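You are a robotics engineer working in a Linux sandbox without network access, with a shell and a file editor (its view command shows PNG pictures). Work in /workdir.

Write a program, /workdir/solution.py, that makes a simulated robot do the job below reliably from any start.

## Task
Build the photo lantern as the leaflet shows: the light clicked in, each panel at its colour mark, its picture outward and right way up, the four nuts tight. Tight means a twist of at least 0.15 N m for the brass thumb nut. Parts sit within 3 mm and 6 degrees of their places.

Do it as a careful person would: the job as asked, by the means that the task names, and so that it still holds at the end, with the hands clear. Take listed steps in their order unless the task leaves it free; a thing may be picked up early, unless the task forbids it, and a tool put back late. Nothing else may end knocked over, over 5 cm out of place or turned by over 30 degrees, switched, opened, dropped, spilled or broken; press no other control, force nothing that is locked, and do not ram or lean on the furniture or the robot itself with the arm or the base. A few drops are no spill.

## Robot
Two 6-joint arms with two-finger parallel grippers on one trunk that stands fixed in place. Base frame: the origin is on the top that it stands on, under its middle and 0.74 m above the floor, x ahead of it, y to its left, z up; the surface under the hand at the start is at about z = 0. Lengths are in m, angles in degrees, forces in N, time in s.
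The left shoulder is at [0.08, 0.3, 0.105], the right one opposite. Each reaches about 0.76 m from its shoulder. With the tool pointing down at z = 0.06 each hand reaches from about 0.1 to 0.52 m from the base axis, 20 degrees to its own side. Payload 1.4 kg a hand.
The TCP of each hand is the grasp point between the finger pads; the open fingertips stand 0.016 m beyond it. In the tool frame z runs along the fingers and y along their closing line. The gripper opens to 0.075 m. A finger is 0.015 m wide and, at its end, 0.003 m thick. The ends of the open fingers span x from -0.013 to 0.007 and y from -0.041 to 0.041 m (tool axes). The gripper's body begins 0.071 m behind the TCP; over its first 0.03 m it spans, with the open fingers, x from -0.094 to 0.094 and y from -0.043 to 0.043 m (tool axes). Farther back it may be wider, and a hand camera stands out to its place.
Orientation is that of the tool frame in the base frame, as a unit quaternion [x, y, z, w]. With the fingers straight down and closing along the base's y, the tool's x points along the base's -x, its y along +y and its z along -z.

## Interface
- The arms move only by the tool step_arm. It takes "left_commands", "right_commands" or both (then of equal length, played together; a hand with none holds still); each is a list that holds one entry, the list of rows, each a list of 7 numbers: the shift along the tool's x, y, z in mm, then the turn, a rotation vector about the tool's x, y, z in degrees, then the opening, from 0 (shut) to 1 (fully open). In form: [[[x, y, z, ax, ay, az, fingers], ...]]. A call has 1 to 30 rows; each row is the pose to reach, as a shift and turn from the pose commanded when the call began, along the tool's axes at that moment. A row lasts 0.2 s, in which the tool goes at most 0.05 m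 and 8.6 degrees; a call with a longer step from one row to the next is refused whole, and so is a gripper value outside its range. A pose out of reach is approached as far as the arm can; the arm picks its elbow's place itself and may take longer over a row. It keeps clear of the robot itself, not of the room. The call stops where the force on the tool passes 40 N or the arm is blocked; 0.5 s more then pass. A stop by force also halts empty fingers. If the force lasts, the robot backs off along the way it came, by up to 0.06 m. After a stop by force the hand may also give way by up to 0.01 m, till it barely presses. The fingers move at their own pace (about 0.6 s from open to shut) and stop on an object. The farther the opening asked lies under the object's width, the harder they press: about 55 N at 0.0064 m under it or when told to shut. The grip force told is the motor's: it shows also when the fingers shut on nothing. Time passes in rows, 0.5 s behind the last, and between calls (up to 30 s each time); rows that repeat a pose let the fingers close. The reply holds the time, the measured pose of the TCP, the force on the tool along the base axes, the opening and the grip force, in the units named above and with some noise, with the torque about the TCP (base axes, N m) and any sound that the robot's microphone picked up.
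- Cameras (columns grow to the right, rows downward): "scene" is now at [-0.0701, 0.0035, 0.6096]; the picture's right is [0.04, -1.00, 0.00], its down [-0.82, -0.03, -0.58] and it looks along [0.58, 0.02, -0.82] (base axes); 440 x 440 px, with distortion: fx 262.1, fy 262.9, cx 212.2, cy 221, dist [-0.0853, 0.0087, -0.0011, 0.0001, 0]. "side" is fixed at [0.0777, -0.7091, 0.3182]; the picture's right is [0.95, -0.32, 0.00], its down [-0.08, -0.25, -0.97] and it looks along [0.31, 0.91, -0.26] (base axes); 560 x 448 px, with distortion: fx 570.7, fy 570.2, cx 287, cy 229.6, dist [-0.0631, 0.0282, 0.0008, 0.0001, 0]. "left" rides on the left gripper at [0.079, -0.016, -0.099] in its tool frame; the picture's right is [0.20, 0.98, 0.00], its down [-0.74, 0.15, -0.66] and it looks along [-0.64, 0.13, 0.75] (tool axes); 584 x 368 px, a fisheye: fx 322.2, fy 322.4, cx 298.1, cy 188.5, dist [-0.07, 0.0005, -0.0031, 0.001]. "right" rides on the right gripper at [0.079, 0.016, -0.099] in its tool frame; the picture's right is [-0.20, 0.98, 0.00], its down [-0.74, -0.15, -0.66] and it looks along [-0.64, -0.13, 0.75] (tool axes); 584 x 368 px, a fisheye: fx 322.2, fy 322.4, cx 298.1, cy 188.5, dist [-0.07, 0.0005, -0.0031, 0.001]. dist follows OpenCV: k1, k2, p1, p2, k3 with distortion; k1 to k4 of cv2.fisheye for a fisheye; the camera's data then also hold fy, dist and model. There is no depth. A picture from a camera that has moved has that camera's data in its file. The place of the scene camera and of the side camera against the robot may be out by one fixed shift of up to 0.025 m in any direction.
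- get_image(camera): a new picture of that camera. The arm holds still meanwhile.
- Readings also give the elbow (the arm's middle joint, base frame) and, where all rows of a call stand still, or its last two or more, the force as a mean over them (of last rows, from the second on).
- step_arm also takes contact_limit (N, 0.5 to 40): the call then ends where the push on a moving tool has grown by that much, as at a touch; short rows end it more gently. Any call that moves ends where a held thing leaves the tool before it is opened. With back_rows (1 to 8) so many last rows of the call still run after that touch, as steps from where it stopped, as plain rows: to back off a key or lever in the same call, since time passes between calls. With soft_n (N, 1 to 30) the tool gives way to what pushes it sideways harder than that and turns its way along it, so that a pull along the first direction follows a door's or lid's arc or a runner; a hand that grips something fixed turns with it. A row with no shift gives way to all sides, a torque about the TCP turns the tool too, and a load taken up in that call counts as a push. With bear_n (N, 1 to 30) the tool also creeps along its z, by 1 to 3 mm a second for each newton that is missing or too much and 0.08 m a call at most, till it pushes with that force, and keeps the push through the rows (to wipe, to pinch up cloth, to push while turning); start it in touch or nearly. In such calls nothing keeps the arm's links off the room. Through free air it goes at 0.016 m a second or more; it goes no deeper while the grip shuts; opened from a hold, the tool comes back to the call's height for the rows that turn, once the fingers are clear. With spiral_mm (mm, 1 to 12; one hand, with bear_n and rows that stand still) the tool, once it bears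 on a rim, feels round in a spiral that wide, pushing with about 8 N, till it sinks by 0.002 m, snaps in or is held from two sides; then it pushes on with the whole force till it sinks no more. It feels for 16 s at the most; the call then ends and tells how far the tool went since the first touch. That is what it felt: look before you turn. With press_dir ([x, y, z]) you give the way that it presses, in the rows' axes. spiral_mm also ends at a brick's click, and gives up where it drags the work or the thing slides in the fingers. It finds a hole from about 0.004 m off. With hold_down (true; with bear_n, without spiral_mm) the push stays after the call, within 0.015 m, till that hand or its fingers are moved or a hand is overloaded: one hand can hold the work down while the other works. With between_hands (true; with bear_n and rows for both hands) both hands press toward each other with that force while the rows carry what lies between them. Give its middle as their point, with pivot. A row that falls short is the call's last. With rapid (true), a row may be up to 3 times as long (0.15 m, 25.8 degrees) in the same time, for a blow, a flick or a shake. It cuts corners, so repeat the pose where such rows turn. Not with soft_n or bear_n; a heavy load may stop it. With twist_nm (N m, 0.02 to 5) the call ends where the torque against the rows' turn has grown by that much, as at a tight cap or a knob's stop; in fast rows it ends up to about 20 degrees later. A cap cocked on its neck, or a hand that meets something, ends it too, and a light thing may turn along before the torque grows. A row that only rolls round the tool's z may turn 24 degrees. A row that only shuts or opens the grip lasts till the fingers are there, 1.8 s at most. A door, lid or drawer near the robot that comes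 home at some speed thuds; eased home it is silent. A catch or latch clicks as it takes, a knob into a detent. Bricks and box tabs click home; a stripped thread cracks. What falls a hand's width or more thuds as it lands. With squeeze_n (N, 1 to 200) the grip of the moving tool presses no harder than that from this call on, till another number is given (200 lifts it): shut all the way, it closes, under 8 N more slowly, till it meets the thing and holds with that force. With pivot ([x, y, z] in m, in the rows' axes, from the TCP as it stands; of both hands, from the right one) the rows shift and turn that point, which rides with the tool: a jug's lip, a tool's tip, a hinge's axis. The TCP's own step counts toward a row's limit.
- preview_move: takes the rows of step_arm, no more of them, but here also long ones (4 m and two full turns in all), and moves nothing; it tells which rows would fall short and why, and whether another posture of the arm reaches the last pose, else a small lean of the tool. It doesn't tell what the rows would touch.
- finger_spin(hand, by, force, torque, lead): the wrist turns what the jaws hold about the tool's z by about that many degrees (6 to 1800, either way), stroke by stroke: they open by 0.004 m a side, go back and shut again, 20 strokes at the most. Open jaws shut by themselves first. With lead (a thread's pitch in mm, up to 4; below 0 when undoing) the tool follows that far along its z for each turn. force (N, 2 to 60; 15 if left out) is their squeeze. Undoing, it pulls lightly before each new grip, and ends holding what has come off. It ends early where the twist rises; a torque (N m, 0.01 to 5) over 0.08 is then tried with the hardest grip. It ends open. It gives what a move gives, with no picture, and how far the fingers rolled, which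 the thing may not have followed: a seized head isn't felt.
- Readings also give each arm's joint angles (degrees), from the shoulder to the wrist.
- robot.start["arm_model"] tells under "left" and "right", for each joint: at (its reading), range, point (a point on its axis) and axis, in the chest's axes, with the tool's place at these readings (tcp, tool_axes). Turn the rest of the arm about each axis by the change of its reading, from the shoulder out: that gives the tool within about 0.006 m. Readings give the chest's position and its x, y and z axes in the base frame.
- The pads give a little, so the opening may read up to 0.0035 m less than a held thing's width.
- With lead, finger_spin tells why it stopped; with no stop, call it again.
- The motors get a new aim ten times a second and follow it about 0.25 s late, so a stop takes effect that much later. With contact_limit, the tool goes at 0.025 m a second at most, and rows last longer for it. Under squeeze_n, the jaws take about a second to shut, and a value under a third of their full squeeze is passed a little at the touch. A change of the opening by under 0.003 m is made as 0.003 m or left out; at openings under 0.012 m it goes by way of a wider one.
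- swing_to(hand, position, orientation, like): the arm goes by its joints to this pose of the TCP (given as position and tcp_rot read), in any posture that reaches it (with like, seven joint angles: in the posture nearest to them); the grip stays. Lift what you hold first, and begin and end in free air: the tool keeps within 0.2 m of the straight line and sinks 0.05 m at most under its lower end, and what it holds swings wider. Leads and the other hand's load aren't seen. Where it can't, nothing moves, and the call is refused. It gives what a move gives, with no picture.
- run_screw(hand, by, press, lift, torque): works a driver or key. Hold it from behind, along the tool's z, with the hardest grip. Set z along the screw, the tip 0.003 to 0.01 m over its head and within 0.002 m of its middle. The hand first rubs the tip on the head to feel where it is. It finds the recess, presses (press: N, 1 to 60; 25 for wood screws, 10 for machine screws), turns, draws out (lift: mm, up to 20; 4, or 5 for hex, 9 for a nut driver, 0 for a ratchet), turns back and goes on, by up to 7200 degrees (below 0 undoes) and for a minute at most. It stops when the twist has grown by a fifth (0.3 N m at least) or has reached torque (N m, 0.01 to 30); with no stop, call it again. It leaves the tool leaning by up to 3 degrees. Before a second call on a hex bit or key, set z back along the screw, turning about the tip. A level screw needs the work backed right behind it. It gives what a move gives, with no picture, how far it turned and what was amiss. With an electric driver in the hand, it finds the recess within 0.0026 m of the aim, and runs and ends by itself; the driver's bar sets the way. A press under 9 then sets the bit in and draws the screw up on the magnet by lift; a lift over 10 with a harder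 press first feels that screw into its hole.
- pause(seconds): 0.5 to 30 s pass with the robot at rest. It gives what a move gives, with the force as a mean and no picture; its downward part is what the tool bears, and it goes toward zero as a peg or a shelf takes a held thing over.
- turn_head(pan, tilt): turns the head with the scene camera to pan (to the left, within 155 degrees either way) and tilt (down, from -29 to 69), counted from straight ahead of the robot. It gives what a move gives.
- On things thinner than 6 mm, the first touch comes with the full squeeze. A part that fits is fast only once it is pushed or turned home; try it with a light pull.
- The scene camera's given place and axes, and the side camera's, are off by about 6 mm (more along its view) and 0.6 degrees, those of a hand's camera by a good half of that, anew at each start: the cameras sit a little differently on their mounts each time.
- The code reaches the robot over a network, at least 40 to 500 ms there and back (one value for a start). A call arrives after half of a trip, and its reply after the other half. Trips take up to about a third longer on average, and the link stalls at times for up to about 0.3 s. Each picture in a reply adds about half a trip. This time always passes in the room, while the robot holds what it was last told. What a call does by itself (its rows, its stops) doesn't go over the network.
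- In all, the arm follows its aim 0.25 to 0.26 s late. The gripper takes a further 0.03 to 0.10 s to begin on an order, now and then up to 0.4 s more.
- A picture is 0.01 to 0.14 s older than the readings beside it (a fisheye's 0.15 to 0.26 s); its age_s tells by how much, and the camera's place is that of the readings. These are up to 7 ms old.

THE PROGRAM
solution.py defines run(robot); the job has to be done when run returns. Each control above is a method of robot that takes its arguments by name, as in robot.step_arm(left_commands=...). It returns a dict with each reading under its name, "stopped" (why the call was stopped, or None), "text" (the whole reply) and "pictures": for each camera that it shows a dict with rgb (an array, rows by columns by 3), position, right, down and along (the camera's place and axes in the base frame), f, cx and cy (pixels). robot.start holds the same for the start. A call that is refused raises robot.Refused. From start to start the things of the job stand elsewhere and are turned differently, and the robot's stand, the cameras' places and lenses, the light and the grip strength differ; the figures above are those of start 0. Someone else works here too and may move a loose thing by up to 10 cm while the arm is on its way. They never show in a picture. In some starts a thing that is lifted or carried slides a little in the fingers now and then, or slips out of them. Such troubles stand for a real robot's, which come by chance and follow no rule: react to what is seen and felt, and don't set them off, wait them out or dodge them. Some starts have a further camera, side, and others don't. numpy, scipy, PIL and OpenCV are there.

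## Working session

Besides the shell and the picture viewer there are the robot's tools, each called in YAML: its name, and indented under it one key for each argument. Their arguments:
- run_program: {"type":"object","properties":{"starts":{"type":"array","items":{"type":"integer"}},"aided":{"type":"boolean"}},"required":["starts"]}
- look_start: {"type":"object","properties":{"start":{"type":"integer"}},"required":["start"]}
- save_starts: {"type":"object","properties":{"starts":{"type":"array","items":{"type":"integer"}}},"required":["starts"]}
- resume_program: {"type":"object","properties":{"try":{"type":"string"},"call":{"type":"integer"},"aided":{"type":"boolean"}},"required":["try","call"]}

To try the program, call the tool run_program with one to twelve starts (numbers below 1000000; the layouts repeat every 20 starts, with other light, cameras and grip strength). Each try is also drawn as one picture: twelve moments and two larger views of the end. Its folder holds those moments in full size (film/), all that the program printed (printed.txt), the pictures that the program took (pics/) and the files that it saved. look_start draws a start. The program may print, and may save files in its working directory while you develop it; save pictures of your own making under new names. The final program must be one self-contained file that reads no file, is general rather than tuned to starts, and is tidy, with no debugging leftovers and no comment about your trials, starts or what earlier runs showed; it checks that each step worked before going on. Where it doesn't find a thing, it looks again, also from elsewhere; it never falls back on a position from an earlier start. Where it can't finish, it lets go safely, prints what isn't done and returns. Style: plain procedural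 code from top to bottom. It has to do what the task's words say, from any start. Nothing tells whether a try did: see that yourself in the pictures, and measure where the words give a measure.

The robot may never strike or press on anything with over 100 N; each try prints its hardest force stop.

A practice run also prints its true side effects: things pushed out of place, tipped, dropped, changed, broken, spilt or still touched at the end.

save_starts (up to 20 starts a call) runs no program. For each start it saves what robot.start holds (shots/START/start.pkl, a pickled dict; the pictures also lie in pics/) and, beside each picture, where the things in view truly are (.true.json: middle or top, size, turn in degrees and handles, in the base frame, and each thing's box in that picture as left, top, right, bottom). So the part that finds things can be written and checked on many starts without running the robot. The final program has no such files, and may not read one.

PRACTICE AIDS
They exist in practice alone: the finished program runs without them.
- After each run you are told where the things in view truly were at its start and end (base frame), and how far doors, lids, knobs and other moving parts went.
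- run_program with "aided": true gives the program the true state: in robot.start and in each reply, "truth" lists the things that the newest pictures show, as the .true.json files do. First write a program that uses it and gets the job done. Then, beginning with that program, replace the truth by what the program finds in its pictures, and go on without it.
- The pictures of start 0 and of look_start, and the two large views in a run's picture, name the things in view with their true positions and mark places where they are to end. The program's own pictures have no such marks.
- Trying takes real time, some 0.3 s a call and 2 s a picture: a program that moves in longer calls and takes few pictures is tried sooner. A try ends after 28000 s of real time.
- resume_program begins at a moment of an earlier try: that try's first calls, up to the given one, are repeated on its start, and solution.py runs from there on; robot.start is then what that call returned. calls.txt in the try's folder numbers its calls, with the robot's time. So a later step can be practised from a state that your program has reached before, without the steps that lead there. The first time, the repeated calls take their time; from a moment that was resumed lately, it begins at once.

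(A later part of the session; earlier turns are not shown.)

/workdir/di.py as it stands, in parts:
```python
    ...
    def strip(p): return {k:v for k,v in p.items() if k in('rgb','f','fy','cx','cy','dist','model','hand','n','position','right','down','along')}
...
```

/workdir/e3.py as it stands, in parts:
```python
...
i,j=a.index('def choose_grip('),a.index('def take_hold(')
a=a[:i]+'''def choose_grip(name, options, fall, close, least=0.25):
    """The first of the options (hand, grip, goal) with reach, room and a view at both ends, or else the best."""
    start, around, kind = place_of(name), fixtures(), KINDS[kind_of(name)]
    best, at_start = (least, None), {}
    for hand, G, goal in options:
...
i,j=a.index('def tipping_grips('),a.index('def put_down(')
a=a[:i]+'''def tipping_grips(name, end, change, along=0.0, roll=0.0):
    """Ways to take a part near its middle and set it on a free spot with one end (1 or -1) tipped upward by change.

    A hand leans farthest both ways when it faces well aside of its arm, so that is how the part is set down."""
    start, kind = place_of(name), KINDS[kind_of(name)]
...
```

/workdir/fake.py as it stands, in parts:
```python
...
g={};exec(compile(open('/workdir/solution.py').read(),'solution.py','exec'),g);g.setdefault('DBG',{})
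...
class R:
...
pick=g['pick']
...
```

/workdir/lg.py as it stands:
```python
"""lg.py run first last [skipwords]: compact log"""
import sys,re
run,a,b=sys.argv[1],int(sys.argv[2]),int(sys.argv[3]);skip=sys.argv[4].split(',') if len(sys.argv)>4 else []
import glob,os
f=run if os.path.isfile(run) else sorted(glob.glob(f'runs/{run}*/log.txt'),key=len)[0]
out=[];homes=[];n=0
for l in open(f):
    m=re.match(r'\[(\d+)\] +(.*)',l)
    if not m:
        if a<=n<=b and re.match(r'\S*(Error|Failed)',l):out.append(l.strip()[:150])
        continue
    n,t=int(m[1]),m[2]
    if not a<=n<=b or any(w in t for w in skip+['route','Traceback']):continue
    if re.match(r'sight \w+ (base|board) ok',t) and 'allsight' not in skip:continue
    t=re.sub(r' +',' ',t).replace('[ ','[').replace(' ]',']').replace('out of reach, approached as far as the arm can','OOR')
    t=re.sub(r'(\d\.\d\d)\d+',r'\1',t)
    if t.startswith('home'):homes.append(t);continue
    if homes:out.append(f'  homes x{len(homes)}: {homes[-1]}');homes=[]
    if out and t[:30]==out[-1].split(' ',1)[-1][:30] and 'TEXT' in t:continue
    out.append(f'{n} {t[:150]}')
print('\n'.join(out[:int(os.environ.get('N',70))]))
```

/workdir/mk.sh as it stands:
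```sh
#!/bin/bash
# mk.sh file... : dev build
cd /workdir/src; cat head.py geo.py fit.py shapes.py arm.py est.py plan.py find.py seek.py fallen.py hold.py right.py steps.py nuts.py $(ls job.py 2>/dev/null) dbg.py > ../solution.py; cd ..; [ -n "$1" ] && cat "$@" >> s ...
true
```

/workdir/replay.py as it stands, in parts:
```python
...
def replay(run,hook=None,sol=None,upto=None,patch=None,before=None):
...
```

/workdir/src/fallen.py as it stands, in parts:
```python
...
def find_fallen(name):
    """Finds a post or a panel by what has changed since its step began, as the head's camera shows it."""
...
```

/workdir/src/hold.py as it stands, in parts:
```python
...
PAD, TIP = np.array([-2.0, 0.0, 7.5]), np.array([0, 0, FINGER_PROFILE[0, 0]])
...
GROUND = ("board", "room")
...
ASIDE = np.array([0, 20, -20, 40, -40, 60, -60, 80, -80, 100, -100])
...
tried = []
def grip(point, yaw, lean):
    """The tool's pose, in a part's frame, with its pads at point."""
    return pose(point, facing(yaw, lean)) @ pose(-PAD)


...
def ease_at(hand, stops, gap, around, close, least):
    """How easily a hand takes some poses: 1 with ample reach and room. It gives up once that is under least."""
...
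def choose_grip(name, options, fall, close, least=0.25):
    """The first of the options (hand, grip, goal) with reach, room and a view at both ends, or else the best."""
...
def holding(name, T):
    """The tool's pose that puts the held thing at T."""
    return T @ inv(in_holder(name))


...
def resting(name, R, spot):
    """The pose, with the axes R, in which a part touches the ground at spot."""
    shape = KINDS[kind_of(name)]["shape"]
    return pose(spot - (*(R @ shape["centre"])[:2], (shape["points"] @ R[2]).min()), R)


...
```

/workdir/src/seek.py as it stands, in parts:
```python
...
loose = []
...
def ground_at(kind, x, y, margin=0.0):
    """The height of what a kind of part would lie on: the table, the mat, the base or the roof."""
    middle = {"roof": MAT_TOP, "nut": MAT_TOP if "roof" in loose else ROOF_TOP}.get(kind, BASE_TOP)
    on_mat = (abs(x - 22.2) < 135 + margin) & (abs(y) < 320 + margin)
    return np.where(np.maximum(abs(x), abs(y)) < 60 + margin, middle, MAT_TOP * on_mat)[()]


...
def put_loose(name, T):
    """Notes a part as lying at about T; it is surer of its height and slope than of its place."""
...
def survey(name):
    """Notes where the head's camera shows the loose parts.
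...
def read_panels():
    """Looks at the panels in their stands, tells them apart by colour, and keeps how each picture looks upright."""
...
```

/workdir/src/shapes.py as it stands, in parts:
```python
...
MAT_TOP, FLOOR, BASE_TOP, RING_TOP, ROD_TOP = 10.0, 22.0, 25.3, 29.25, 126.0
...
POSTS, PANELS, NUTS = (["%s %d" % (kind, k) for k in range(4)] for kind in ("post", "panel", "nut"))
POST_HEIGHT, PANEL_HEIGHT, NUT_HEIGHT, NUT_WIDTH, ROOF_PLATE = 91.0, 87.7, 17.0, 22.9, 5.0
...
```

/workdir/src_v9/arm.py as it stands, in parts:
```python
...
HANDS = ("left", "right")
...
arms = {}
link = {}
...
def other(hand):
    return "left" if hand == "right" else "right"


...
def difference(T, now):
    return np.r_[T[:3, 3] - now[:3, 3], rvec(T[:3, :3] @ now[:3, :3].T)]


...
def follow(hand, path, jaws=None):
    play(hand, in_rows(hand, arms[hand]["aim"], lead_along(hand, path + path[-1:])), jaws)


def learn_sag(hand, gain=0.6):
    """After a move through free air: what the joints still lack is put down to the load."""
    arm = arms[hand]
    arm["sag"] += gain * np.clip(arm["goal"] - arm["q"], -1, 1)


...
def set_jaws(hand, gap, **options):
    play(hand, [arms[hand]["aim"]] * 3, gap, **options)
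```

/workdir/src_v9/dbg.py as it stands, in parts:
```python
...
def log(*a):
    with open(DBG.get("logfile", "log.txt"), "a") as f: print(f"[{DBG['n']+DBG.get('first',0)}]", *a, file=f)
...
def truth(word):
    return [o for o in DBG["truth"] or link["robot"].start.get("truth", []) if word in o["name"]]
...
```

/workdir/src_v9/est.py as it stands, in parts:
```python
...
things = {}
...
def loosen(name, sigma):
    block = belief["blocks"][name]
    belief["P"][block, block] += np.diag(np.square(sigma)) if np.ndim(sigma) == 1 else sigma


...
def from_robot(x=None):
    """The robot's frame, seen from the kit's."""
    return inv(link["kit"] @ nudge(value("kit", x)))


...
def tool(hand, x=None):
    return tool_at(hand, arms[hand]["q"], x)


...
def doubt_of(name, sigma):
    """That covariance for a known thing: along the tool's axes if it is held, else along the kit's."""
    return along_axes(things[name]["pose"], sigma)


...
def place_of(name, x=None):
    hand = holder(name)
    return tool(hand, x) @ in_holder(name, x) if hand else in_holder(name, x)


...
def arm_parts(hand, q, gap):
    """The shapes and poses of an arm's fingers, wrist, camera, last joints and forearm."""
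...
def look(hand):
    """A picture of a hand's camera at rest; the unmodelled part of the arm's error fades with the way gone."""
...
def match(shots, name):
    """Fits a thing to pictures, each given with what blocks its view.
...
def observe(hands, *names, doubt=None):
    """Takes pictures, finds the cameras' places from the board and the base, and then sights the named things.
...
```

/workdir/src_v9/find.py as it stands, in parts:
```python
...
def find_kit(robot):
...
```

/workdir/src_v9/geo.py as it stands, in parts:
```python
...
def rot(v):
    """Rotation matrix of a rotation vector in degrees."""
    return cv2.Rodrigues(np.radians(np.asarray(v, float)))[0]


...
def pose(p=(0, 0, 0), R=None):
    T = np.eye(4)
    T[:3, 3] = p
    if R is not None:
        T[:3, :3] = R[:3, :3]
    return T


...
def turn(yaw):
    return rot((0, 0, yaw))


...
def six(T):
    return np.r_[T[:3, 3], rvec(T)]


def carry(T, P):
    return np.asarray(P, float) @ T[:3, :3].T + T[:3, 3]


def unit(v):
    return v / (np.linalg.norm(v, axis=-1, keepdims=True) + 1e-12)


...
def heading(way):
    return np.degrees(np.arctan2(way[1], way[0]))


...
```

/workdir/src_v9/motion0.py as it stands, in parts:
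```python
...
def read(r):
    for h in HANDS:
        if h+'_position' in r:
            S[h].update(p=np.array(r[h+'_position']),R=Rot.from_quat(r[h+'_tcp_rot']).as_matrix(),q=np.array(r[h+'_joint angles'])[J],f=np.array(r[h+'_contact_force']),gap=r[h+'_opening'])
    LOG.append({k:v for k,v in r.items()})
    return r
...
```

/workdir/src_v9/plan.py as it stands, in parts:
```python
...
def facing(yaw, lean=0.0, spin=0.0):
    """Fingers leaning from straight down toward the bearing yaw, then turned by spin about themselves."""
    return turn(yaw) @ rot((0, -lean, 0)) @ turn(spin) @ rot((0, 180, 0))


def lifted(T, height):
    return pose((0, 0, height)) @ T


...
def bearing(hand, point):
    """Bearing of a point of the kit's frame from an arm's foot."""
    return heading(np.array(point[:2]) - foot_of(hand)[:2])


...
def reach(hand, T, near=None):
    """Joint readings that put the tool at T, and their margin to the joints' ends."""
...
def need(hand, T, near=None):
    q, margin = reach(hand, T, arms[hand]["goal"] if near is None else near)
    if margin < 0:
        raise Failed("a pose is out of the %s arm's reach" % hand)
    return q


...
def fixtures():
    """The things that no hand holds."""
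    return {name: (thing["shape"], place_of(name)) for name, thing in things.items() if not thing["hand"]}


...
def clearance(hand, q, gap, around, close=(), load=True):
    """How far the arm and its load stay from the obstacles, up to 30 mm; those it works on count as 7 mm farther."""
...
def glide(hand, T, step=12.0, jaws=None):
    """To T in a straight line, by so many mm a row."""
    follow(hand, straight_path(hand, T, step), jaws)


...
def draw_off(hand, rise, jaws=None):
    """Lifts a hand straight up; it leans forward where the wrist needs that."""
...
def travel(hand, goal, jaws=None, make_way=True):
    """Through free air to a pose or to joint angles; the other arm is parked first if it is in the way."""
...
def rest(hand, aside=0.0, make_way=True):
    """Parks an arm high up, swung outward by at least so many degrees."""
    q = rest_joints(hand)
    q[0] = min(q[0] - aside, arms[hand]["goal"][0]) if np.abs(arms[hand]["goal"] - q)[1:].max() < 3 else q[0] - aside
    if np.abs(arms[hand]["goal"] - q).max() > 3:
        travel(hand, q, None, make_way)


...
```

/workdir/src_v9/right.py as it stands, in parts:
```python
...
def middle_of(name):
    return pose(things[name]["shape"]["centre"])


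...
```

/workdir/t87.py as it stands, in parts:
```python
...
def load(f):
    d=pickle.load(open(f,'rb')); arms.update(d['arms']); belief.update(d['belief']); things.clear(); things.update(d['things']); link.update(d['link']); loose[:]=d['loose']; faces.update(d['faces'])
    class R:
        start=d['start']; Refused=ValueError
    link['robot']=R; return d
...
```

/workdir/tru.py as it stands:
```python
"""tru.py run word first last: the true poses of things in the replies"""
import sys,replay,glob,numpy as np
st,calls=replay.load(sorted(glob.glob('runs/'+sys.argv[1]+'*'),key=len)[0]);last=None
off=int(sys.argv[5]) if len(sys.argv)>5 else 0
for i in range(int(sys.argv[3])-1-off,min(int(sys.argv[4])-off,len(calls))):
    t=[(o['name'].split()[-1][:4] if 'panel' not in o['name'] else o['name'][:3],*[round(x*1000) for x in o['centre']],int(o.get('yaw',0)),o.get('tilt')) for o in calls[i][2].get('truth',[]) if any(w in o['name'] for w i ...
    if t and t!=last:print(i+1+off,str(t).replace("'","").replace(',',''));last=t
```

```bash
cd /workdir && sed -n 1,40p fake4.py | cut -c1-220; sed -n '/^def reach/,/^def need/p' src/plan.py; sed -n '/^def facing/,/^def [a-z_]*(.*):$/p' src/geo.py src/plan.py src/arm.py | head -12; grep -n "limits" src/arm.py | head -3; python3 -c "
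import pickle
s=pickle.load(open('shots/0/start.pkl','rb'))
print([j['range'] for j in s['arm_model']['left']['joints']] if 'joints' in s['arm_model']['left'] else s['arm_model']['left'].keys())"
```

```text
"""fake4.py layout n | x y tilt yaw (robot frame): dry runs for the last nut with the lantern built"""
import sys,time
src=open('/workdir/fake.py').read(); exec(src[:src.index("r=R();g['run']")])
r=R(); g['link']['robot']=r; globals().update({k:v for k,v in g.items() if k not in('pick','press','R')})
find_kit(r); steps=leaflet(read_panels()); rng=np.random.default_rng(int(sys.argv[1])+100)
for _,name,goal,_f in steps[:-1]: put(name,on_base(goal if name not in NUTS else lifted(goal,-3)),np.ones(6)*.3,None,KINDS[kind_of(name)]["shape"])
_,name,goal,fit_=steps[-1]
import copy; keep=copy.deepcopy((arms,belief,things,r.T,r.q,r.a))
def insp(name,poses,least=0):
    T=place_of(name); put_loose(name,min(poses,key=lambda P:-float(P[:3,2]@T[:3,2])+abs(P[2,3]-T[2,3])/99)); return True
g['inspect']=insp
def stop(*a,**k): raise StopIteration
g['sink']=stop
def loc(name,again):
    l=[l for l in open('log.txt')]; T=keepT[0]; w=unit((tool(lasth[0])[:3,3]-T[:3,3])*(1,1,0)); x,y=T[:2,3]+w[:2]*42; put_loose(name,pose((x,y,T[2,3]-ground_at('nut',*T[:2,3])+ground_at('nut',x,y)),T))
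g['locate']=loc; keepT=[0]; lasth=[0]; _sh=g['shove']; _do=g['draw_off']
def sh(name): keepT[0]=place_of(name); return _sh(name)
def do(h,*a): lasth[0]=h; return _do(h,*a)
g['shove']=sh; g['draw_off']=do
one=len(sys.argv)>3
for n in range(1 if one else int(sys.argv[2])):
    c=copy.deepcopy(keep); [(d.clear(),d.update(e)) for d,e in zip((arms,belief,things,r.T,r.q,r.a),c)]; tried.clear(); open('log.txt','w')
    while True:
        x,y,yaw=rng.uniform(-190,100),rng.uniform(-360,100),rng.uniform(0,360)
        if one: x,y=carry(from_robot(),(float(sys.argv[2]),float(sys.argv[3]),0))[:2]; yaw=float(sys.argv[5])
        ways=ways_to_lie('nut',x,y,yaw)
        if one: T=min(ways,key=lambda w:abs(tilt_of(w)-float(sys.argv[4]))+abs(wrap(heading(w[:3,2])-yaw))*(tilt_of(w)>20)); break
        T=ways[rng.integers(len(ways))]; P=carry(T,KINDS['nut']['shape']['points'])+(0,0,.6)
        if all(room_at(P,k)>0 for k in things if k!=name) and T[2,3]<60 and abs(T[2,3]-ground_at('nut',x,y))<20 and (n%3==0 or min(room_at(P+(0,0,4),k) for k in things if k!=name)<2.5): break
    put_loose(name,T); t=time.time()
    try: fit_(name,goal)
    except StopIteration: res='OK'
    except Failed as e: res='FAILED %s'%e
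    print(sys.argv[1],carry(inv(from_robot())@T,things[name]['shape']['centre']).round(),round(tilt_of(T)),round(heading(T[:3,2])),res,[l.split(name)[1].split()[0][:4]+l.split(name)[1].split()[1][0] for l in open('log.tx
def reach(hand, T, near=None):
    """Joint readings that put the tool at T, and their margin to the joints' ends."""
    plain = inv(from_robot()) @ T
    if near is None:
        ahead = heading(carry(plain, (-44, 0, -170)) - arms[hand]["points"][0])
        spin = wrap(np.degrees(np.arctan2(-plain[0, 1], plain[1, 1])) - ahead)
        guess = (-SIDE_OF[hand] * ahead, 15, 85, 60, 90, SIDE_OF[hand] * spin)
        near, margin = solve(hand, lambda q: chain(hand, q)[0], plain, guess)
        if margin < -12:
            return near, margin
    return solve(hand, lambda q: tool_at(hand, q), T, near)


def need(hand, T, near=None):
def facing(yaw, lean=0.0, spin=0.0):
    """Fingers leaning from straight down toward the bearing yaw, then turned by spin about themselves."""
    return turn(yaw) @ rot((0, -lean, 0)) @ turn(spin) @ rot((0, 180, 0))


def lifted(T, height):
39:            "at": at, "home": home, "limits": np.array(model["range"])[JOINTS],
76:            limits = arms[hand]["limits"]
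77:            return q, np.minimum(q - limits[:, 0], limits[:, 1] - q).min()
dict_keys(['at', 'range', 'point', 'axis', 'slides', 'tcp', 'tool_axes'])
```

```bash
cd /workdir && ./mk.sh && cat > t90.py <<'E'
import sys,time
src=open('/workdir/fake.py').read(); exec(src[:src.index("r=R();g['run']")])
r=R(); g['link']['robot']=r; globals().update({k:v for k,v in g.items() if k not in('pick','press','R')})
find_kit(r); print(arms['left']['limits'].tolist())
around={k:v for k,v in fixtures().items() if k in('robot',)}
for y in range(-280,281,70):
    out=[]
    for hand in HANDS:
        ok=[]
        for yaw in range(-120,121,15):
            best=None
            for lean in (65,58,50):
                for spin in (90,-90):
                    T=pose((-135,y,10),facing(yaw,lean,spin))@pose(-PAD)
                    m=min(reach(hand,S)[1] for S in (T,T@pose((0,0,-30)),lifted(T,30)))
                    if m>3 and best is None and clearance(hand,reach(hand,T)[0],17,around)>5: best=lean
            if best: ok.append(f'{yaw}:{best}')
        out.append(hand[0]+' '+' '.join(ok))
    print(y,' | '.join(out))
E
export OMP_NUM_THREADS=1; python3 t90.py 1 1 > /tmp/a1 & python3 t90.py 4 1 > /tmp/a2; wait; cat /tmp/a1 /tmp/a2
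```

```text
[[-148.0, 173.0], [-88.0, 118.0], [2.0, 175.0], [-88.0, 88.0], [2.0, 178.0], [-118.0, 118.0]]
-280 l -120:65 -105:65 -90:65 -75:65 | r -105:50 -90:50 -75:58 -60:65
-210 l -120:65 -105:65 -90:65 -75:65 -60:65 | r -60:50
-140 l -120:65 -105:65 -90:65 -60:50 | r 
-70 l -120:65 -105:65 -90:65 | r 90:50 105:65 120:65
0 l -120:65 -105:65 -90:50 | r 90:65 105:65 120:65
70 l -90:50 | r 60:50 90:65 105:65 120:65
140 l 60:50 | r 60:65 75:65 90:65 105:65 120:65
210 l 60:65 75:58 90:50 105:50 | r 75:65 90:65 105:65 120:65
280 l  | r 
[[-148.0, 173.0], [-88.0, 118.0], [2.0, 175.0], [-88.0, 88.0], [2.0, 178.0], [-118.0, 118.0]]
-280 l -120:65 -105:65 -90:65 | r -120:50 -105:58 -90:65 90:65 105:58 120:50
-210 l -120:65 -105:65 -90:65 -75:65 -60:65 | r -90:50 -75:58 -60:65 120:65
-140 l -120:65 -105:65 -90:65 -75:65 -60:65 -45:65 | r -60:50 -45:58 -30:50 120:65
-70 l -120:65 -105:65 -90:65 -75:65 -60:65 -45:65 | r -45:50 -30:50 30:58 75:50 90:65 105:65 120:65
0 l -120:65 -105:65 -90:65 -75:65 -60:65 -45:50 | r 60:50 75:50 90:65 105:65 120:65
70 l -120:65 -105:65 -90:65 -75:50 -45:50 | r 45:58 60:58 75:65 90:65 105:65 120:65
140 l -120:65 -105:50 -90:50 -75:50 30:50 45:50 | r 45:65 60:65 75:65 90:65 105:65 120:65
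210 l -120:65 45:65 60:58 75:50 | r 45:65 60:65 75:65 90:65 105:65 120:65
280 l -120:58 -105:65 75:65 90:58 105:50 | r 75:65 90:65 105:65 120:65
```

```bash
cd /workdir && for d in $(ls -d runs/0* | sort -V); do [ -f $d/log.txt ] || continue; grep -q "MODE" $d/log.txt && continue; l=$(grep -E "LOST|GAVE UP" $d/log.txt | cut -c1-60 | tr '\n' '|'); [ -n "$l" ] && echo "${d#runs/} $l"; done | tail -30; for d in $(ls -d runs/0* | sort -V); do [ -f $d/log.txt ] || continue; grep -q "MODE.*panel" $d/log.txt && echo "${d#runs/} $(grep -E 'RESULT panel' $d/log.txt | sed -E 's/.*RESULT panel . //; s/the panel . ?//' | cut -c1-32| tr '\n' '|')"; done
```

```text
016_start12 [127] LOST post 0|
019_start13 [168] LOST post 3|
021_start23 [225] LOST panel 0|[254] GAVE UP no way was found to hold the panel 0|
021_start26 [355] GAVE UP the light didn't go in|
021_start27 [669] LOST nut 3|[699] LOST nut 3|
024_start100 [805] LOST nut 3|
024_start101 [738] GAVE UP the right arm was stopped: out of reach|
024_start106 [644] LOST nut 2|
026_start112 [381] GAVE UP a pose is out of the right arm's reach|
026_start113 [150] LOST post 2|
026_start125 [263] LOST panel 0|
027_start113 [150] LOST post 2|
022_start0 failed no way was found to hold |failed wasn't gripped|failed the right arm was stopped|failed wasn't gripped|
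022_start1 failed wasn't where it had been|ok|ok|ok|
022_start2 failed no way was found to hold |failed wasn't gripped|ok|failed the right arm was stopped|
022_start4 ok|ok|ok|failed no way was found to hold |
022_start8 failed no way was found to hold |ok|failed wasn't where it had been|ok|
022_start10 failed the right arm was stopped|failed wasn't gripped|failed didn't go into its slots|failed wasn't gripped|
```

```bash
cd /workdir && for r in 021_start23:225 026_start125:263; do d=${r%:*}; n=${r#*:}; N=14 python3 lg.py $d $((n-12)) $((n+45)) "retake,CHECKP,route,home,board,base,spots,scene,watch,sight" | cut -c1-120; python3 tru.py $d panel $((n-10)) $((n+3)) | cut -c1-160 | tail -4; done; for s in 0 1 2 4 8 10; do python3 - <<E
import replay,re
st,calls=replay.load('runs/022_start$s')
out=[]
for l in open('runs/022_start$s/log.txt'):
    m=re.match(r'\[(\d+)\] DROP panel',l)
    if m:
        n=int(m[1]); a={o['name']:o for o in calls[n-1][2].get('truth',[]) if 'panel' in o['name']}
        k=max(a,key=lambda k:a[k]['centre'][2]) if a else None
        for i in range(n+8,n,-1):
            b={o['name']:o for o in calls[i][2].get('truth',[])}
            if k in b: out.append(f"z{a[k]['centre'][2]*1000:.0f}->{[round(x*1000) for x in b[k]['centre']]} t{b[k].get('tilt')}"); break
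print($s,out)
E
done
```

```text
213 stand 1.0 [60. -125. 10. 0. 0. -173.77]
218 touch down [-0.06 0.55 -0.61 0.03 0.25 -0.14] [0.5 0.5 6.1]
222 held at [-1.02 0.23 8.91] gap 2.1 [-0. 0.05 0.03]
224 TEXT ['stopped in row 5 (right hand): the held thing left the tool; the commanded pose is now the measured one']
225 took up aim [-0.05 0.02 -0.02 0.03 -0. 0.02]
225 FAILED the right arm was stopped: stopped in row 5 (right hand): the held thing left the tool; the commanded pose is
225 LOST panel 0
227 inspect panel 0 1 [0.77 0.71 0.69 0.67]
227 grip panel 0 1.0 right fingers [-0.05 0.46 -0.89] [-0. 5.29 77.38]
230 FAILED the panel 0 wasn't where it had been
233 inspect panel 0 0 [0. 0. 0. 0.]
237 inspect panel 0 0 [0. 0. 0. 0.]
244 inspect panel 0 0 [0.5]
247 inspect panel 0 0 [0.71]
221 [(red 375 -230 54 -90 2) (yel 309 -122 54 -90 2) (gre 309 -230 54 -90 2) (blu 346 -93 54 -84 3)]
222 [(red 375 -230 54 -90 2) (yel 309 -122 54 -90 2) (gre 309 -230 54 -90 2) (blu 344 -94 54 -84 0)]
223 [(red 375 -230 54 -90 2) (yel 309 -122 54 -90 2) (gre 309 -230 54 -90 2) (blu 344 -96 81 -84 1)]
224 [(red 375 -230 54 -90 2) (yel 309 -122 54 -90 2) (gre 309 -230 54 -90 2) (blu 349 -10 48 -175 90)]
258 arrived [-1.28 -0.8 0.83 -0.25 -0.03 -0.3]
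259 held at [-2.33 -0.65 6.62] gap 2.2 [0. -0.13 0.16]
260 stand 1.0 [-30. -125. 10. 0. 0. 167.25]
262 TEXT ['stopped in row 4 (right hand): the held thing left the tool; the commanded pose is now the measured one']
263 took up aim [-0.05 -0.04 0. -0.01 -0.01 -0.02]
263 FAILED the right arm was stopped: stopped in row 4 (right hand): the held thing left the tool; the commanded pose is
263 LOST panel 0
266 inspect panel 0 0 0.0 [0. 0. 0. 0.]
272 inspect panel 0 3 0.0 [0.62 0. 0. 0.]
AttributeError: 'float' object has no attribute 'round'
253 [(red 375 -230 54 -90 2) (yel 309 -122 54 -90 2) (gre 309 -230 54 -90 2) (blu 375 -122 54 -90 2)]
259 [(red 375 -230 54 -90 2) (yel 309 -122 54 -90 2) (gre 309 -230 54 -90 2) (blu 376 -122 54 -90 2)]
260 [(red 375 -230 54 -90 2) (yel 309 -122 54 -90 2) (gre 309 -230 54 -90 2) (blu 375 -122 80 -90 2)]
262 [(red 375 -230 54 -90 2) (yel 308 -122 54 -90 5) (gre 309 -230 54 -90 2) (blu 356 -121 26 -90 90)]
0 ['z131->[306, -105, 19] t80', 'z196->[314, -67, 26] t95', 'z156->[317, -131, 23] t83', 'z209->[480, -214, 12] t90']
1 ['z218->[261, 38, 63] t42', 'z214->[396, 276, 22] t76', 'z176->[285, -46, 49] t53', 'z158->[299, -207, 25] t91']
2 ['z216->[173, -25, 7] t92', 'z163->[295, -122, 12] t90', 'z179->[345, -40, 24] t95', 'z192->[219, 127, 11] t89']
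4 ['z109->[425, -173, 54] t2', 'z187->[343, -19, 44] t90', 'z245->[418, -150, 26] t90', 'z133->[502, -392, 2] t90']
8 ['z215->[296, -69, 19] t90', 'z207->[300, -39, 20] t96', 'z192->[301, 53, 64] t91', 'z185->[339, -19, 27] t90']
10 ['z209->[333, -27, 32] t90', 'z95->[307, -203, 12] t90', 'z350->[330, -65, 167] t5', 'z194->[377, -174, 38] t70']
```

```bash
cd /workdir && cat src/exp41.py | cut -c1-200; sed -n '/^def fit_panel/,/^def fit_roof/p' src/steps.py; sed -n '/^def glide/,/^def [a-z_]*(.*):$/p' src/plan.py src/arm.py; sed -n '/^def lead_along/,/^def follow/p;/^def learn_sag/,$p' src/arm.py; sed -n '/^def obstacles/,/^def clearance/p;/^def fixtures/,/^def [a-z_]*(.*):$/p' src/plan.py
```

```text
# corner pinch test
def ptruth(): return [(o['name'][:3],(carry(from_robot(),np.array(o['centre'])*1000)).round().tolist(),o.get('tilt'),o.get('yaw')) for o in truth('panel') if (o.get('tilt') or 0)>10]
def corner_grips(name, depth):
    T=place_of(name); up=np.sign(T[2,0]); out=[]
    for sy,sz in product((1,-1),repeat=2):
        c=carry(T@middle_of(name),(0,sy*38.4,sz*PANEL_HEIGHT/2)); b=-unit(T[:3,1]*sy+T[:3,2]*sz)
        for flip,lean in product((180,0),(0,12,-12)):
            R=facing(heading(b)+flip,lean); edge=np.array([5.5 if flip else -7,0,14.7])
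            out.append(inv(T)@pose(c+b*depth+(0,0,-1.0),R)@pose(-edge))
    return out
def main(robot):
    find_kit(robot); loose.extend(["light","roof",*NUTS]); read_panels(); name=PANELS[2]
    link["before"]=(survey(name)[0],place_of(name))
    hand,G,_=choose_grip(name,[('right',grip((0,0,PANEL_HEIGHT-16),yaw,24),lifted(place_of(name),30)) for yaw in (90,-90)],20,())
    pick(hand,name,G)
    spot=np.array([10.,135,MAT_TOP]); T=pose(spot,place_of(name)[:3,:3]@rot((0,22*np.sign(-place_of(name)[0,0]),0)))
    travel(hand,holding(name,lifted(T,25))); glide(hand,holding(name,lifted(T,3)),5); set_jaws(hand,60); draw_off(hand,90); del things[name]
    for depth,squeeze in ((14,200),(14,10),(22,25),(9,200)):
        try:
            if not find_fallen(name): log('not found'); break
            log('TRUTH',ptruth(),six(place_of(name)@middle_of(name)))
            start=place_of(name); around={k:v for k,v in fixtures().items() if k not in(name,'board','room')}
            best=max(((ease_at(h,[start@G,lifted(start@G,30)],2*depth+14,around,(),0),-n,h,G) for h in HANDS for n,G in enumerate(corner_grips(name,depth))),key=lambda x:x[:2]); _,n,hand,G=best; log('
            rest(other(hand)); travel(hand,lifted(start@G,30),2*depth+14); observe([hand],name,doubt=doubt_of(name,(1,1,1,1,1,1)))
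            glide(hand,lifted(place_of(name)@G,12),7); learn_sag(hand,.8); glide(hand,lifted(place_of(name)@G,-2.5),3)
            log('down',difference(tool(hand),place_of(name)@G),arms[hand]['force'])
            set_jaws(hand,0,squeeze_n=squeeze); log('GAP',arms[hand]['gap']); look(hand); log('TRUTH',ptruth()); set_jaws(hand,0); log('GAP',arms[hand]['gap'])
            if arms[hand]['gap']>4:
                draw_off(hand,25); look(hand); log('GAP up',arms[hand]['gap'],ptruth()); robot.pause(seconds=15); set_jaws(hand,0); look(hand); log('GAP later',arms[hand]['gap'],ptruth())
                glide(hand,lifted(tool(hand),-22),4)
            set_jaws(hand,60,squeeze_n=200); draw_off(hand,60)
        except Failed as e: log('FAILED',e); set_jaws(hand,60,squeeze_n=200); draw_off(hand,60)
        things.pop(name,None)
def fit_panel(name, goal):
    """One corner goes into its slot first, well short of the slot's back; pushed there, it lets the other in."""
    things[name]["goal"] = goal
    entry = POST_TOP - BASE_TOP
    posts = slots_for(goal)[0]
    if things[name].get("fallen"):
        options = [(hand, grip((0, 0, PANEL_HEIGHT - 16), yaw, lean), goal)
                   for lean in (30, 36, 42, 48, 55) for hand in HANDS for yaw in (90, -90)]
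        right_up(name, options, entry + CARRY, ("base", *posts))
    elif not holder(name):
        take_panel(name, goal, entry + CARRY, posts)
    hand = holder(name)
    bring(name, on_base(goal), entry, posts)
    near = -np.sign(in_holder(name)[2, 1])
    corner = np.array([0, near * 38.4, 0])

    def tilted(inward, height, tilt):
        at_corner = pose(corner + (0, -near * inward, height), rot((-near * tilt, 0, 0)))
        return slots_for(goal)[1] @ at_corner @ pose(-corner)

    for attempt in range(5):
        depth = sink(name, lambda: tilted(1.3, 0, 4.5), [corner, -corner], [(0.3, 0.9), (0.6, 9)], 4.5, posts)
        if depth < 2.5 and attempt:
            wiggle(name, tilted(1.3, -4.5, 4.5), (2.5, 0.5, 0), 0)
            depth = -off_goal(name, tilted(1.3, 0, 4.5), corner)[2]
        if depth > 2.5:
            glide(hand, holding(name, tilted(-1.5, -5, 4.5)), 1)
            log("   pushed", difference(place_of(name), tilted(0, -5, 4.5)), arms[hand]["force"])  #DBG
            follow(hand, [need(hand, holding(name, tilted(-1.5, -5 - k * 0.5, 4.5 - k * 0.5))) for k in range(1, 10)])
            for spin in (0, 2, 3.5):
                if spin:
                    wiggle(name, tilted(-1.5, -7, 0), (0.5, 1, 0), spin, corner)
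                depth = -off_goal(name, tilted(0, 0, 0), -corner)[2]
                log("   second", spin, depth, difference(place_of(name), tilted(0, 0, 0)), arms[hand]["force"])  #DBG
                if depth > 5:
                    break
            if depth > 5:
                break
        back_off(name, tilted(1.3, 0, 4.5))
        for post in posts:
            loosen(post, (0.5, 0.5, 0, 0.3, 0.3, 1.5))
    else:
        raise Failed("the %s didn't go into its slots" % name)
    measure_held(name, posts)
    lower(name, on_base(goal))
    let_go(name, (0.6, 0.6, 2, 0.3, 0.3, 1.5), 50)
    for post in posts:
        loosen(post, (0.5, 0.5, 0, 0.3, 0.3, 1.5))


def fit_roof(name, goal):
def glide(hand, T, step=12.0, jaws=None):
    """To T in a straight line, by so many mm a row."""
    follow(hand, straight_path(hand, T, step), jaws)


def rest_joints(hand):
def lead_along(hand, path):
    """Aims that take the joints along a path, leading each by its play and by what friction and load hold it back."""
    arm = arms[hand]
    last = arm["goal"]
    lead = np.clip(arm["aim"] - last - arm["sag"], -FRICTION, FRICTION)
    trail = first_trail = arm["slack"] - arm["q"]
    aims = []
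    for q in path:
        lead = np.clip(lead + 2 * (q - last), -FRICTION, FRICTION)
        trail = np.clip(trail - 2 * (q - last), -BACKLASH, BACKLASH)
        arm["goal"], last = q + first_trail - trail, q
        aims.append(np.clip(arm["goal"] + lead + arm["sag"], arm["limits"][:, 0] + 0.3, arm["limits"][:, 1] - 0.3))
    return aims


def follow(hand, path, jaws=None):
def learn_sag(hand, gain=0.6):
    """After a move through free air: what the joints still lack is put down to the load."""
    arm = arms[hand]
    arm["sag"] += gain * np.clip(arm["goal"] - arm["q"], -1, 1)


def falls_short(hand, aims, gap):
    """Asks the robot which of these joint aims, 30 at most, it wouldn't reach, as its own body is in the way."""
    back = inv(chain(hand, arms[hand]["aim"])[0])
    rows = np.array([[*six(back @ chain(hand, q)[0]), np.clip(gap / OPEN, 0, 1)] for q in aims])
    try:
        text = link["robot"].preview_move(**{hand + "_commands": [rows.tolist()]})["text"]
    except link["robot"].Refused:
        return []
    if "would meet" in text: log("   preview", text[:150])  #DBG
    return [int(row) - 1 for row in re.findall(r"\d+", text.split("(")[0]) if "would meet" in text]


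def set_jaws(hand, gap, **options):
    play(hand, [arms[hand]["aim"]] * 3, gap, **options)


def obstacles(hand, later=()):
    """All that an arm can run into: by name the things that it doesn't hold, by number the other arm's parts.

    The other arm counts where it is and in its later postures."""
    parts = {name: (thing["shape"], place_of(name)) for name, thing in things.items() if thing["hand"] != hand}
    arm = arms[other(hand)]
    parts.update(enumerate(part for q in (arm["q"], *later) for part in arm_parts(other(hand), q, arm["jaws"])))
    return parts


def fixtures():
def fixtures():
    """The things that no hand holds."""
    """The things that no hand holds."""
    return {name: (thing["shape"], place_of(name)) for name, thing in things.items() if not thing["hand"]}
    return {name: (thing["shape"], place_of(name)) for name, thing in things.items() if not thing["hand"]}




def distance(points, shape):
def distance(points, shape):
    return min((points @ planes[:, :3].T + planes[:, 3]).max(1).min() for planes in shape["solids"])


def room_at(points, name):
    """How far points of the kit's frame stay from a thing."""
    return distance(carry(inv(place_of(name)), points), things[name]["shape"])


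def clearance(hand, q, gap, around, close=(), load=True):
```

```bash
cd /workdir && cat > src/exp43.py <<'E'
# lever test
LEV=dict(gap=60,roll=6,push=5,top=68,deep=9)
def on_tiptoe(point, R, y=0.0):
    """The tool's pose, with the axes R, in which a fingertip, so far along y, presses lightly on the ground at point."""
    return pose(point + (0, 0, np.abs(R[2, :2]) @ (5.5, 2.8) - 2.5), R) @ pose(-TIP - (0, y, 0))


def hinge_of(name, k):
    """The frame on the underside of a lying panel's k-th edge, with x level toward the opposite edge."""
    T = place_of(name) @ middle_of(name) @ pose(R=rot((90 * k, 0, 0)))
    length = (PANEL_HEIGHT, 76.8)[k % 2]
    return pose(carry(T, (0, 0, length / 2)) - (0, 0, 1.5), turn(heading(-T[:3, 2]))), length


def lever_path(name, k, side, lean):
    hinge, length = hinge_of(name, k)
    R = hinge[:3, :3] @ rot((0, LEV['roll'], 0)) @ facing(90 * side, lean)
    angles = np.linspace(0, LEV['top'], 18)
    radii = length - LEV['push'] - LEV['deep'] * np.clip((angles - 40) / (LEV['top']-40), 0, 1)
    points = [(length + 9, 0, 35), (length + 9, 0, 0), *(rot((0, -a, 0))[:, 0] * r for a, r in zip(angles, radii))]
    return [on_tiptoe(point, R, -side * LEV['gap'] / 2) for point in carry(hinge, points)]


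def stop_path(name, k, yaw, lean, roll):
    hinge = hinge_of(name, k)[0]
    R = hinge[:3, :3] @ rot((0, -roll, 0)) @ hinge[:3, :3].T @ facing(yaw, lean)
    return [on_tiptoe(point, R) for point in carry(hinge, [(-14, 0, 35), (-14, 0, 0), (0, 0, 0)])]


def lever_up(name):
    """Stands a panel that lies flat up on an edge, against the other hand's fingertips, and grips it."""
    around, best = all_but_keys(fixtures(), name, *GROUND), (0.35, None)
    middle = carry(place_of(name), things[name]["shape"]["centre"])
    for hand, k, side, lean in product(HANDS, range(4), (1, -1), (20, 10, 30)):
        path = lever_path(name, k, side, lean)
        if best[0]>=1: break
        ease_of = ease_at(hand, [path[n] for n in (1, 0, 10, -1)], LEV['gap'], around, (), best[0])
        if ease_of <= best[0]: continue
        both = {**around, **dict(enumerate(part for T in (path[0],path[-1]) for part in arm_parts(hand, reach(hand, T)[0], LEV['gap'])))}
        for stance in product(bearing(other(hand), middle) + ASIDE[::3][:4], (20, 40), (20, 35)):
            if ease_of > best[0]:
                score = min(ease_of, ease_at(other(hand), stop_path(name, k, *stance)[:2], 0, both, (), best[0]))
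                best = max(best, (score, (hand, k, side, lean, stance)), key=lambda pair: pair[0])
    log("lever", best)
    if best[1] is None:
        return False
    hand, k, side, lean, stance = best[1]
    doubt = doubt_of(name, (2, 2, 0.3, 0.3, 0.3, 2))
    rest(hand, 40)
    for each, path_of, gap in ((other(hand), lambda: stop_path(name, k, *stance), 0), (hand, lambda: lever_path(name, k, side, lean), LEV['gap'])):
        travel(each, path_of()[0], gap, False)
        loosen(name, doubt)
        if not observe([each], name, doubt=doubt * 4):
            log("not seen")
        glide(each, lifted(path_of()[1], 14), 7)
        learn_sag(each, 0.8)
        for T in path_of()[1:3]:
            glide(each, T, 3)
            log('down',each,difference(tool(each),T)[:3],arms[each]['force'],ptruth())
    path=path_of()
    for part in (path[3:6],path[6:10],path[10:14],path[14:17],path[17:]):
        follow(hand,[need(hand,T) for T in part]); look(hand); log('arc',difference(tool(hand),part[-1])[:3],arms[hand]['force'],arms[other(hand)]['force'],ptruth())
    way=hinge_of(name,k)[0][:3,0]
    T=path[-1]
    for gap in np.linspace(LEV['gap'],16,6)[1:]:
        follow(hand,[need(hand,pose(way*(LEV['gap']-gap)/2)@T)],gap)
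    look(hand); log('narrow',ptruth())
    set_jaws(hand,0); look(hand); log('GAP',arms[hand]['gap'],ptruth())
    draw_off(hand,28); look(hand); log('GAP up',arms[hand]['gap'],ptruth())
    glide(other(hand),stop_path(name,k,*stance)[0],7)
    return hand
def all_but_keys(d,*n): return {k:v for k,v in d.items() if k not in n}
def ptruth(): return [((carry(from_robot(),np.array(o['centre'])*1000)).round().tolist(),o.get('tilt'),o.get('yaw')) for o in truth('panel') if (o.get('tilt') or 0)>6]
def main(robot):
    find_kit(robot); loose.extend(["light","roof",*NUTS]); read_panels(); name=PANELS[2]
    link["before"]=(survey(name)[0],place_of(name))
    hand,G,_=choose_grip(name,[('right',grip((0,0,PANEL_HEIGHT-16),yaw,24),lifted(place_of(name),30)) for yaw in (90,-90)],20,())
    pick(hand,name,G)
    spot=np.array([-95.,-170,MAT_TOP]); spot=np.array([10.,-200,MAT_TOP]) if 0 else np.array([10.,165,MAT_TOP]); T=pose(spot,place_of(name)[:3,:3]@rot((0,22*np.sign(-place_of(name)[0,0]),0)))
    travel(hand,holding(name,lifted(T,25))); glide(hand,holding(name,lifted(T,3)),5); set_jaws(hand,60); draw_off(hand,90); del things[name]
    for v in VARIANTS:
        LEV.update(v); log('VARIANT',v)
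        try:
            if not find_fallen(name): log('not found'); break
            log('TRUTH',ptruth(),six(place_of(name)@middle_of(name)))
            hand=lever_up(name)
            if not hand: break
            rest(other(hand))
            if arms[hand]['gap']>1.5:
                T=tool(hand); glide(hand,pose(T[:3,3]-(0,0,27),T[:3,:3]),5); glide(hand,pose(T[:3,3]-(0,0,27)+hinge_way(T)*22,T[:3,:3]),5)
            set_jaws(hand,75); draw_off(hand,60)
        except Failed as e:
            log('FAILED',e)
            for h in HANDS: draw_off(h,50)
        things.pop(name,None)
def hinge_way(T): return -unit(T[:3,1]*np.sign(T[2,1])*(1,1,0))
VARIANTS=[dict(gap=60,roll=6),dict(gap=30,roll=12),dict(gap=60,roll=6,push=8),dict(gap=20,roll=20,push=5)]
E
./mk.sh src/exp43.py; cat > t91.py <<'E'
import sys,time
src=open('/workdir/fake.py').read(); exec(src[:src.index("r=R();g['run']")])
r=R(); g['link']['robot']=r; globals().update({k:v for k,v in g.items() if k not in('pick','press','R')})
g['ptruth']=lambda:0
find_kit(r); read_panels(); rng=np.random.default_rng(int(sys.argv[1]))
for n,p in (('light',(115,0)),('roof',(-60,250)),('nut 0',(-50,-105)),('nut 1',(-73,-203)),('nut 2',(-65,-285))): put_loose(n,pose((*p,10)))
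name=PANELS[2]
import copy; keep=copy.deepcopy((arms,belief,things,r.T,r.q,r.a))
for x,y,yaw in [(-35,165,0),(-35,165,40),(-30,-140,20),(0,120,70),(-150,0,30),(20,-130,0)]:
    c=copy.deepcopy(keep); [(d.clear(),d.update(e)) for d,e in zip((arms,belief,things,r.T,r.q,r.a),c)]; tried.clear(); open('log.txt','w')
    put_loose(name,resting(name,turn(yaw)@rot((0,90,0)),np.array([x,y,ground_at('panel',x,y)]))); t=time.time()
    try: res=lever_up(name)
    except Failed as e: res='FAILED %s'%e
    print(x,y,yaw,res,[l.strip()[:120] for l in open('log.txt') if 'lever' in l],round(time.time()-t))
E
export OMP_NUM_THREADS=1; python3 t91.py 1 1 > /tmp/a1 2>&1 & python3 t91.py 4 1 > /tmp/a2 2>&1; wait; tail -8 /tmp/a1 /tmp/a2 2>/dev/null || cat /tmp/a1 /tmp/a2
```

```text
-35 165 0 False ['[0] lever (0.35, None)'] 1
-35 165 40 False ['[0] lever (0.35, None)'] 1
-30 -140 20 False ['[0] lever (0.35, None)'] 1
0 120 70 False ['[0] lever (0.35, None)'] 1
-150 0 30 False ['[0] lever (0.35, None)'] 1
20 -130 0 False ['[0] lever (0.35, None)'] 0
-35 165 0 False ['[0] lever (0.35, None)'] 1
-35 165 40 False ['[0] lever (0.35, None)'] 1
-30 -140 20 False ['[0] lever (0.35, None)'] 1
0 120 70 False ['[0] lever (0.35, None)'] 1
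-150 0 30 False ['[0] lever (0.35, None)'] 4
20 -130 0 False ['[0] lever (0.35, None)'] 0
```

```bash
cd /workdir && sed -i 's/^        if ease_of <= best\[0\]: continue/        if DBG.get("v"): print(hand,k,side,lean,round(ease_of,2),round(reach(hand,path[1])[1]),round(clearance(hand,reach(hand,path[1])[0],60,around)))\n        if ease_of <= best[0]: continue/' src/exp43.py && ./mk.sh src/exp43.py && sed 's/^name=PANELS\[2\]/name=PANELS[2]; DBG["v"]=1/; s/for x,y,yaw in \[.*\]:/for x,y,yaw in [(-35,165,0)]:/' t91.py > /tmp/t.py && OMP_NUM_THREADS=1 python3 /tmp/t.py 4 1 | paste - - - 
```

```text
left 0 1 20 0.85 41 13	left 0 1 10 0.8 46 13	left 0 1 30 0.89 36 11
left 0 -1 20 -3.31 -17 -12	left 0 -1 10 -1.78 -9 -5	left 0 -1 30 -4.88 -24 -3
left 1 1 20 -8.08 -40 -5	left 1 1 10 -7.09 -35 -7	left 1 1 30 -9.02 -45 -4
left 1 -1 20 -0.24 42 -2	left 1 -1 10 -0.27 47 -2	left 1 -1 30 -0.23 33 -2
left 2 1 20 -0.99 -5 0	left 2 1 10 0.19 1 0	left 2 1 30 -2.24 -11 1
left 2 -1 20 -0.0 37 0	left 2 -1 10 0.09 32 1	left 2 -1 30 -0.05 41 0
left 3 1 20 1.0 46 9	left 3 1 10 0.76 38 7	left 3 1 30 1.0 46 9
left 3 -1 20 -5.11 -26 -4	left 3 -1 10 -4.26 -21 -3	left 3 -1 30 -5.99 -30 -7
right 0 1 20 -36.0 -180 14	right 0 1 10 -7.76 -39 11	right 0 1 30 -36.0 -180 -2
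right 0 -1 20 0.28 41 13	right 0 -1 10 -36.0 22 10	right 0 -1 30 -0.03 58 14
right 1 1 20 -36.0 -180 -8	right 1 1 10 -36.0 -180 -10	right 1 1 30 -36.0 -180 7
right 1 -1 20 -36.0 -180 -2	right 1 -1 10 -36.0 -180 -3	right 1 -1 30 -36.0 6 -2
right 2 1 20 -0.03 22 0	right 2 1 10 -36.0 -180 -3	right 2 1 30 0.06 42 1
right 2 -1 20 -36.0 -180 8	right 2 -1 10 -36.0 -180 11	right 2 -1 30 -36.0 -180 0
right 3 1 20 -36.0 35 9	right 3 1 10 -36.0 26 7	right 3 1 30 1.0 43 9
right 3 -1 20 -1.31 -7 2	right 3 -1 10 -0.3 -2 2	right 3 -1 30 -36.0 -180 4
-35 165 0 False ['[0] lever (0.35, None)'] 2		
```

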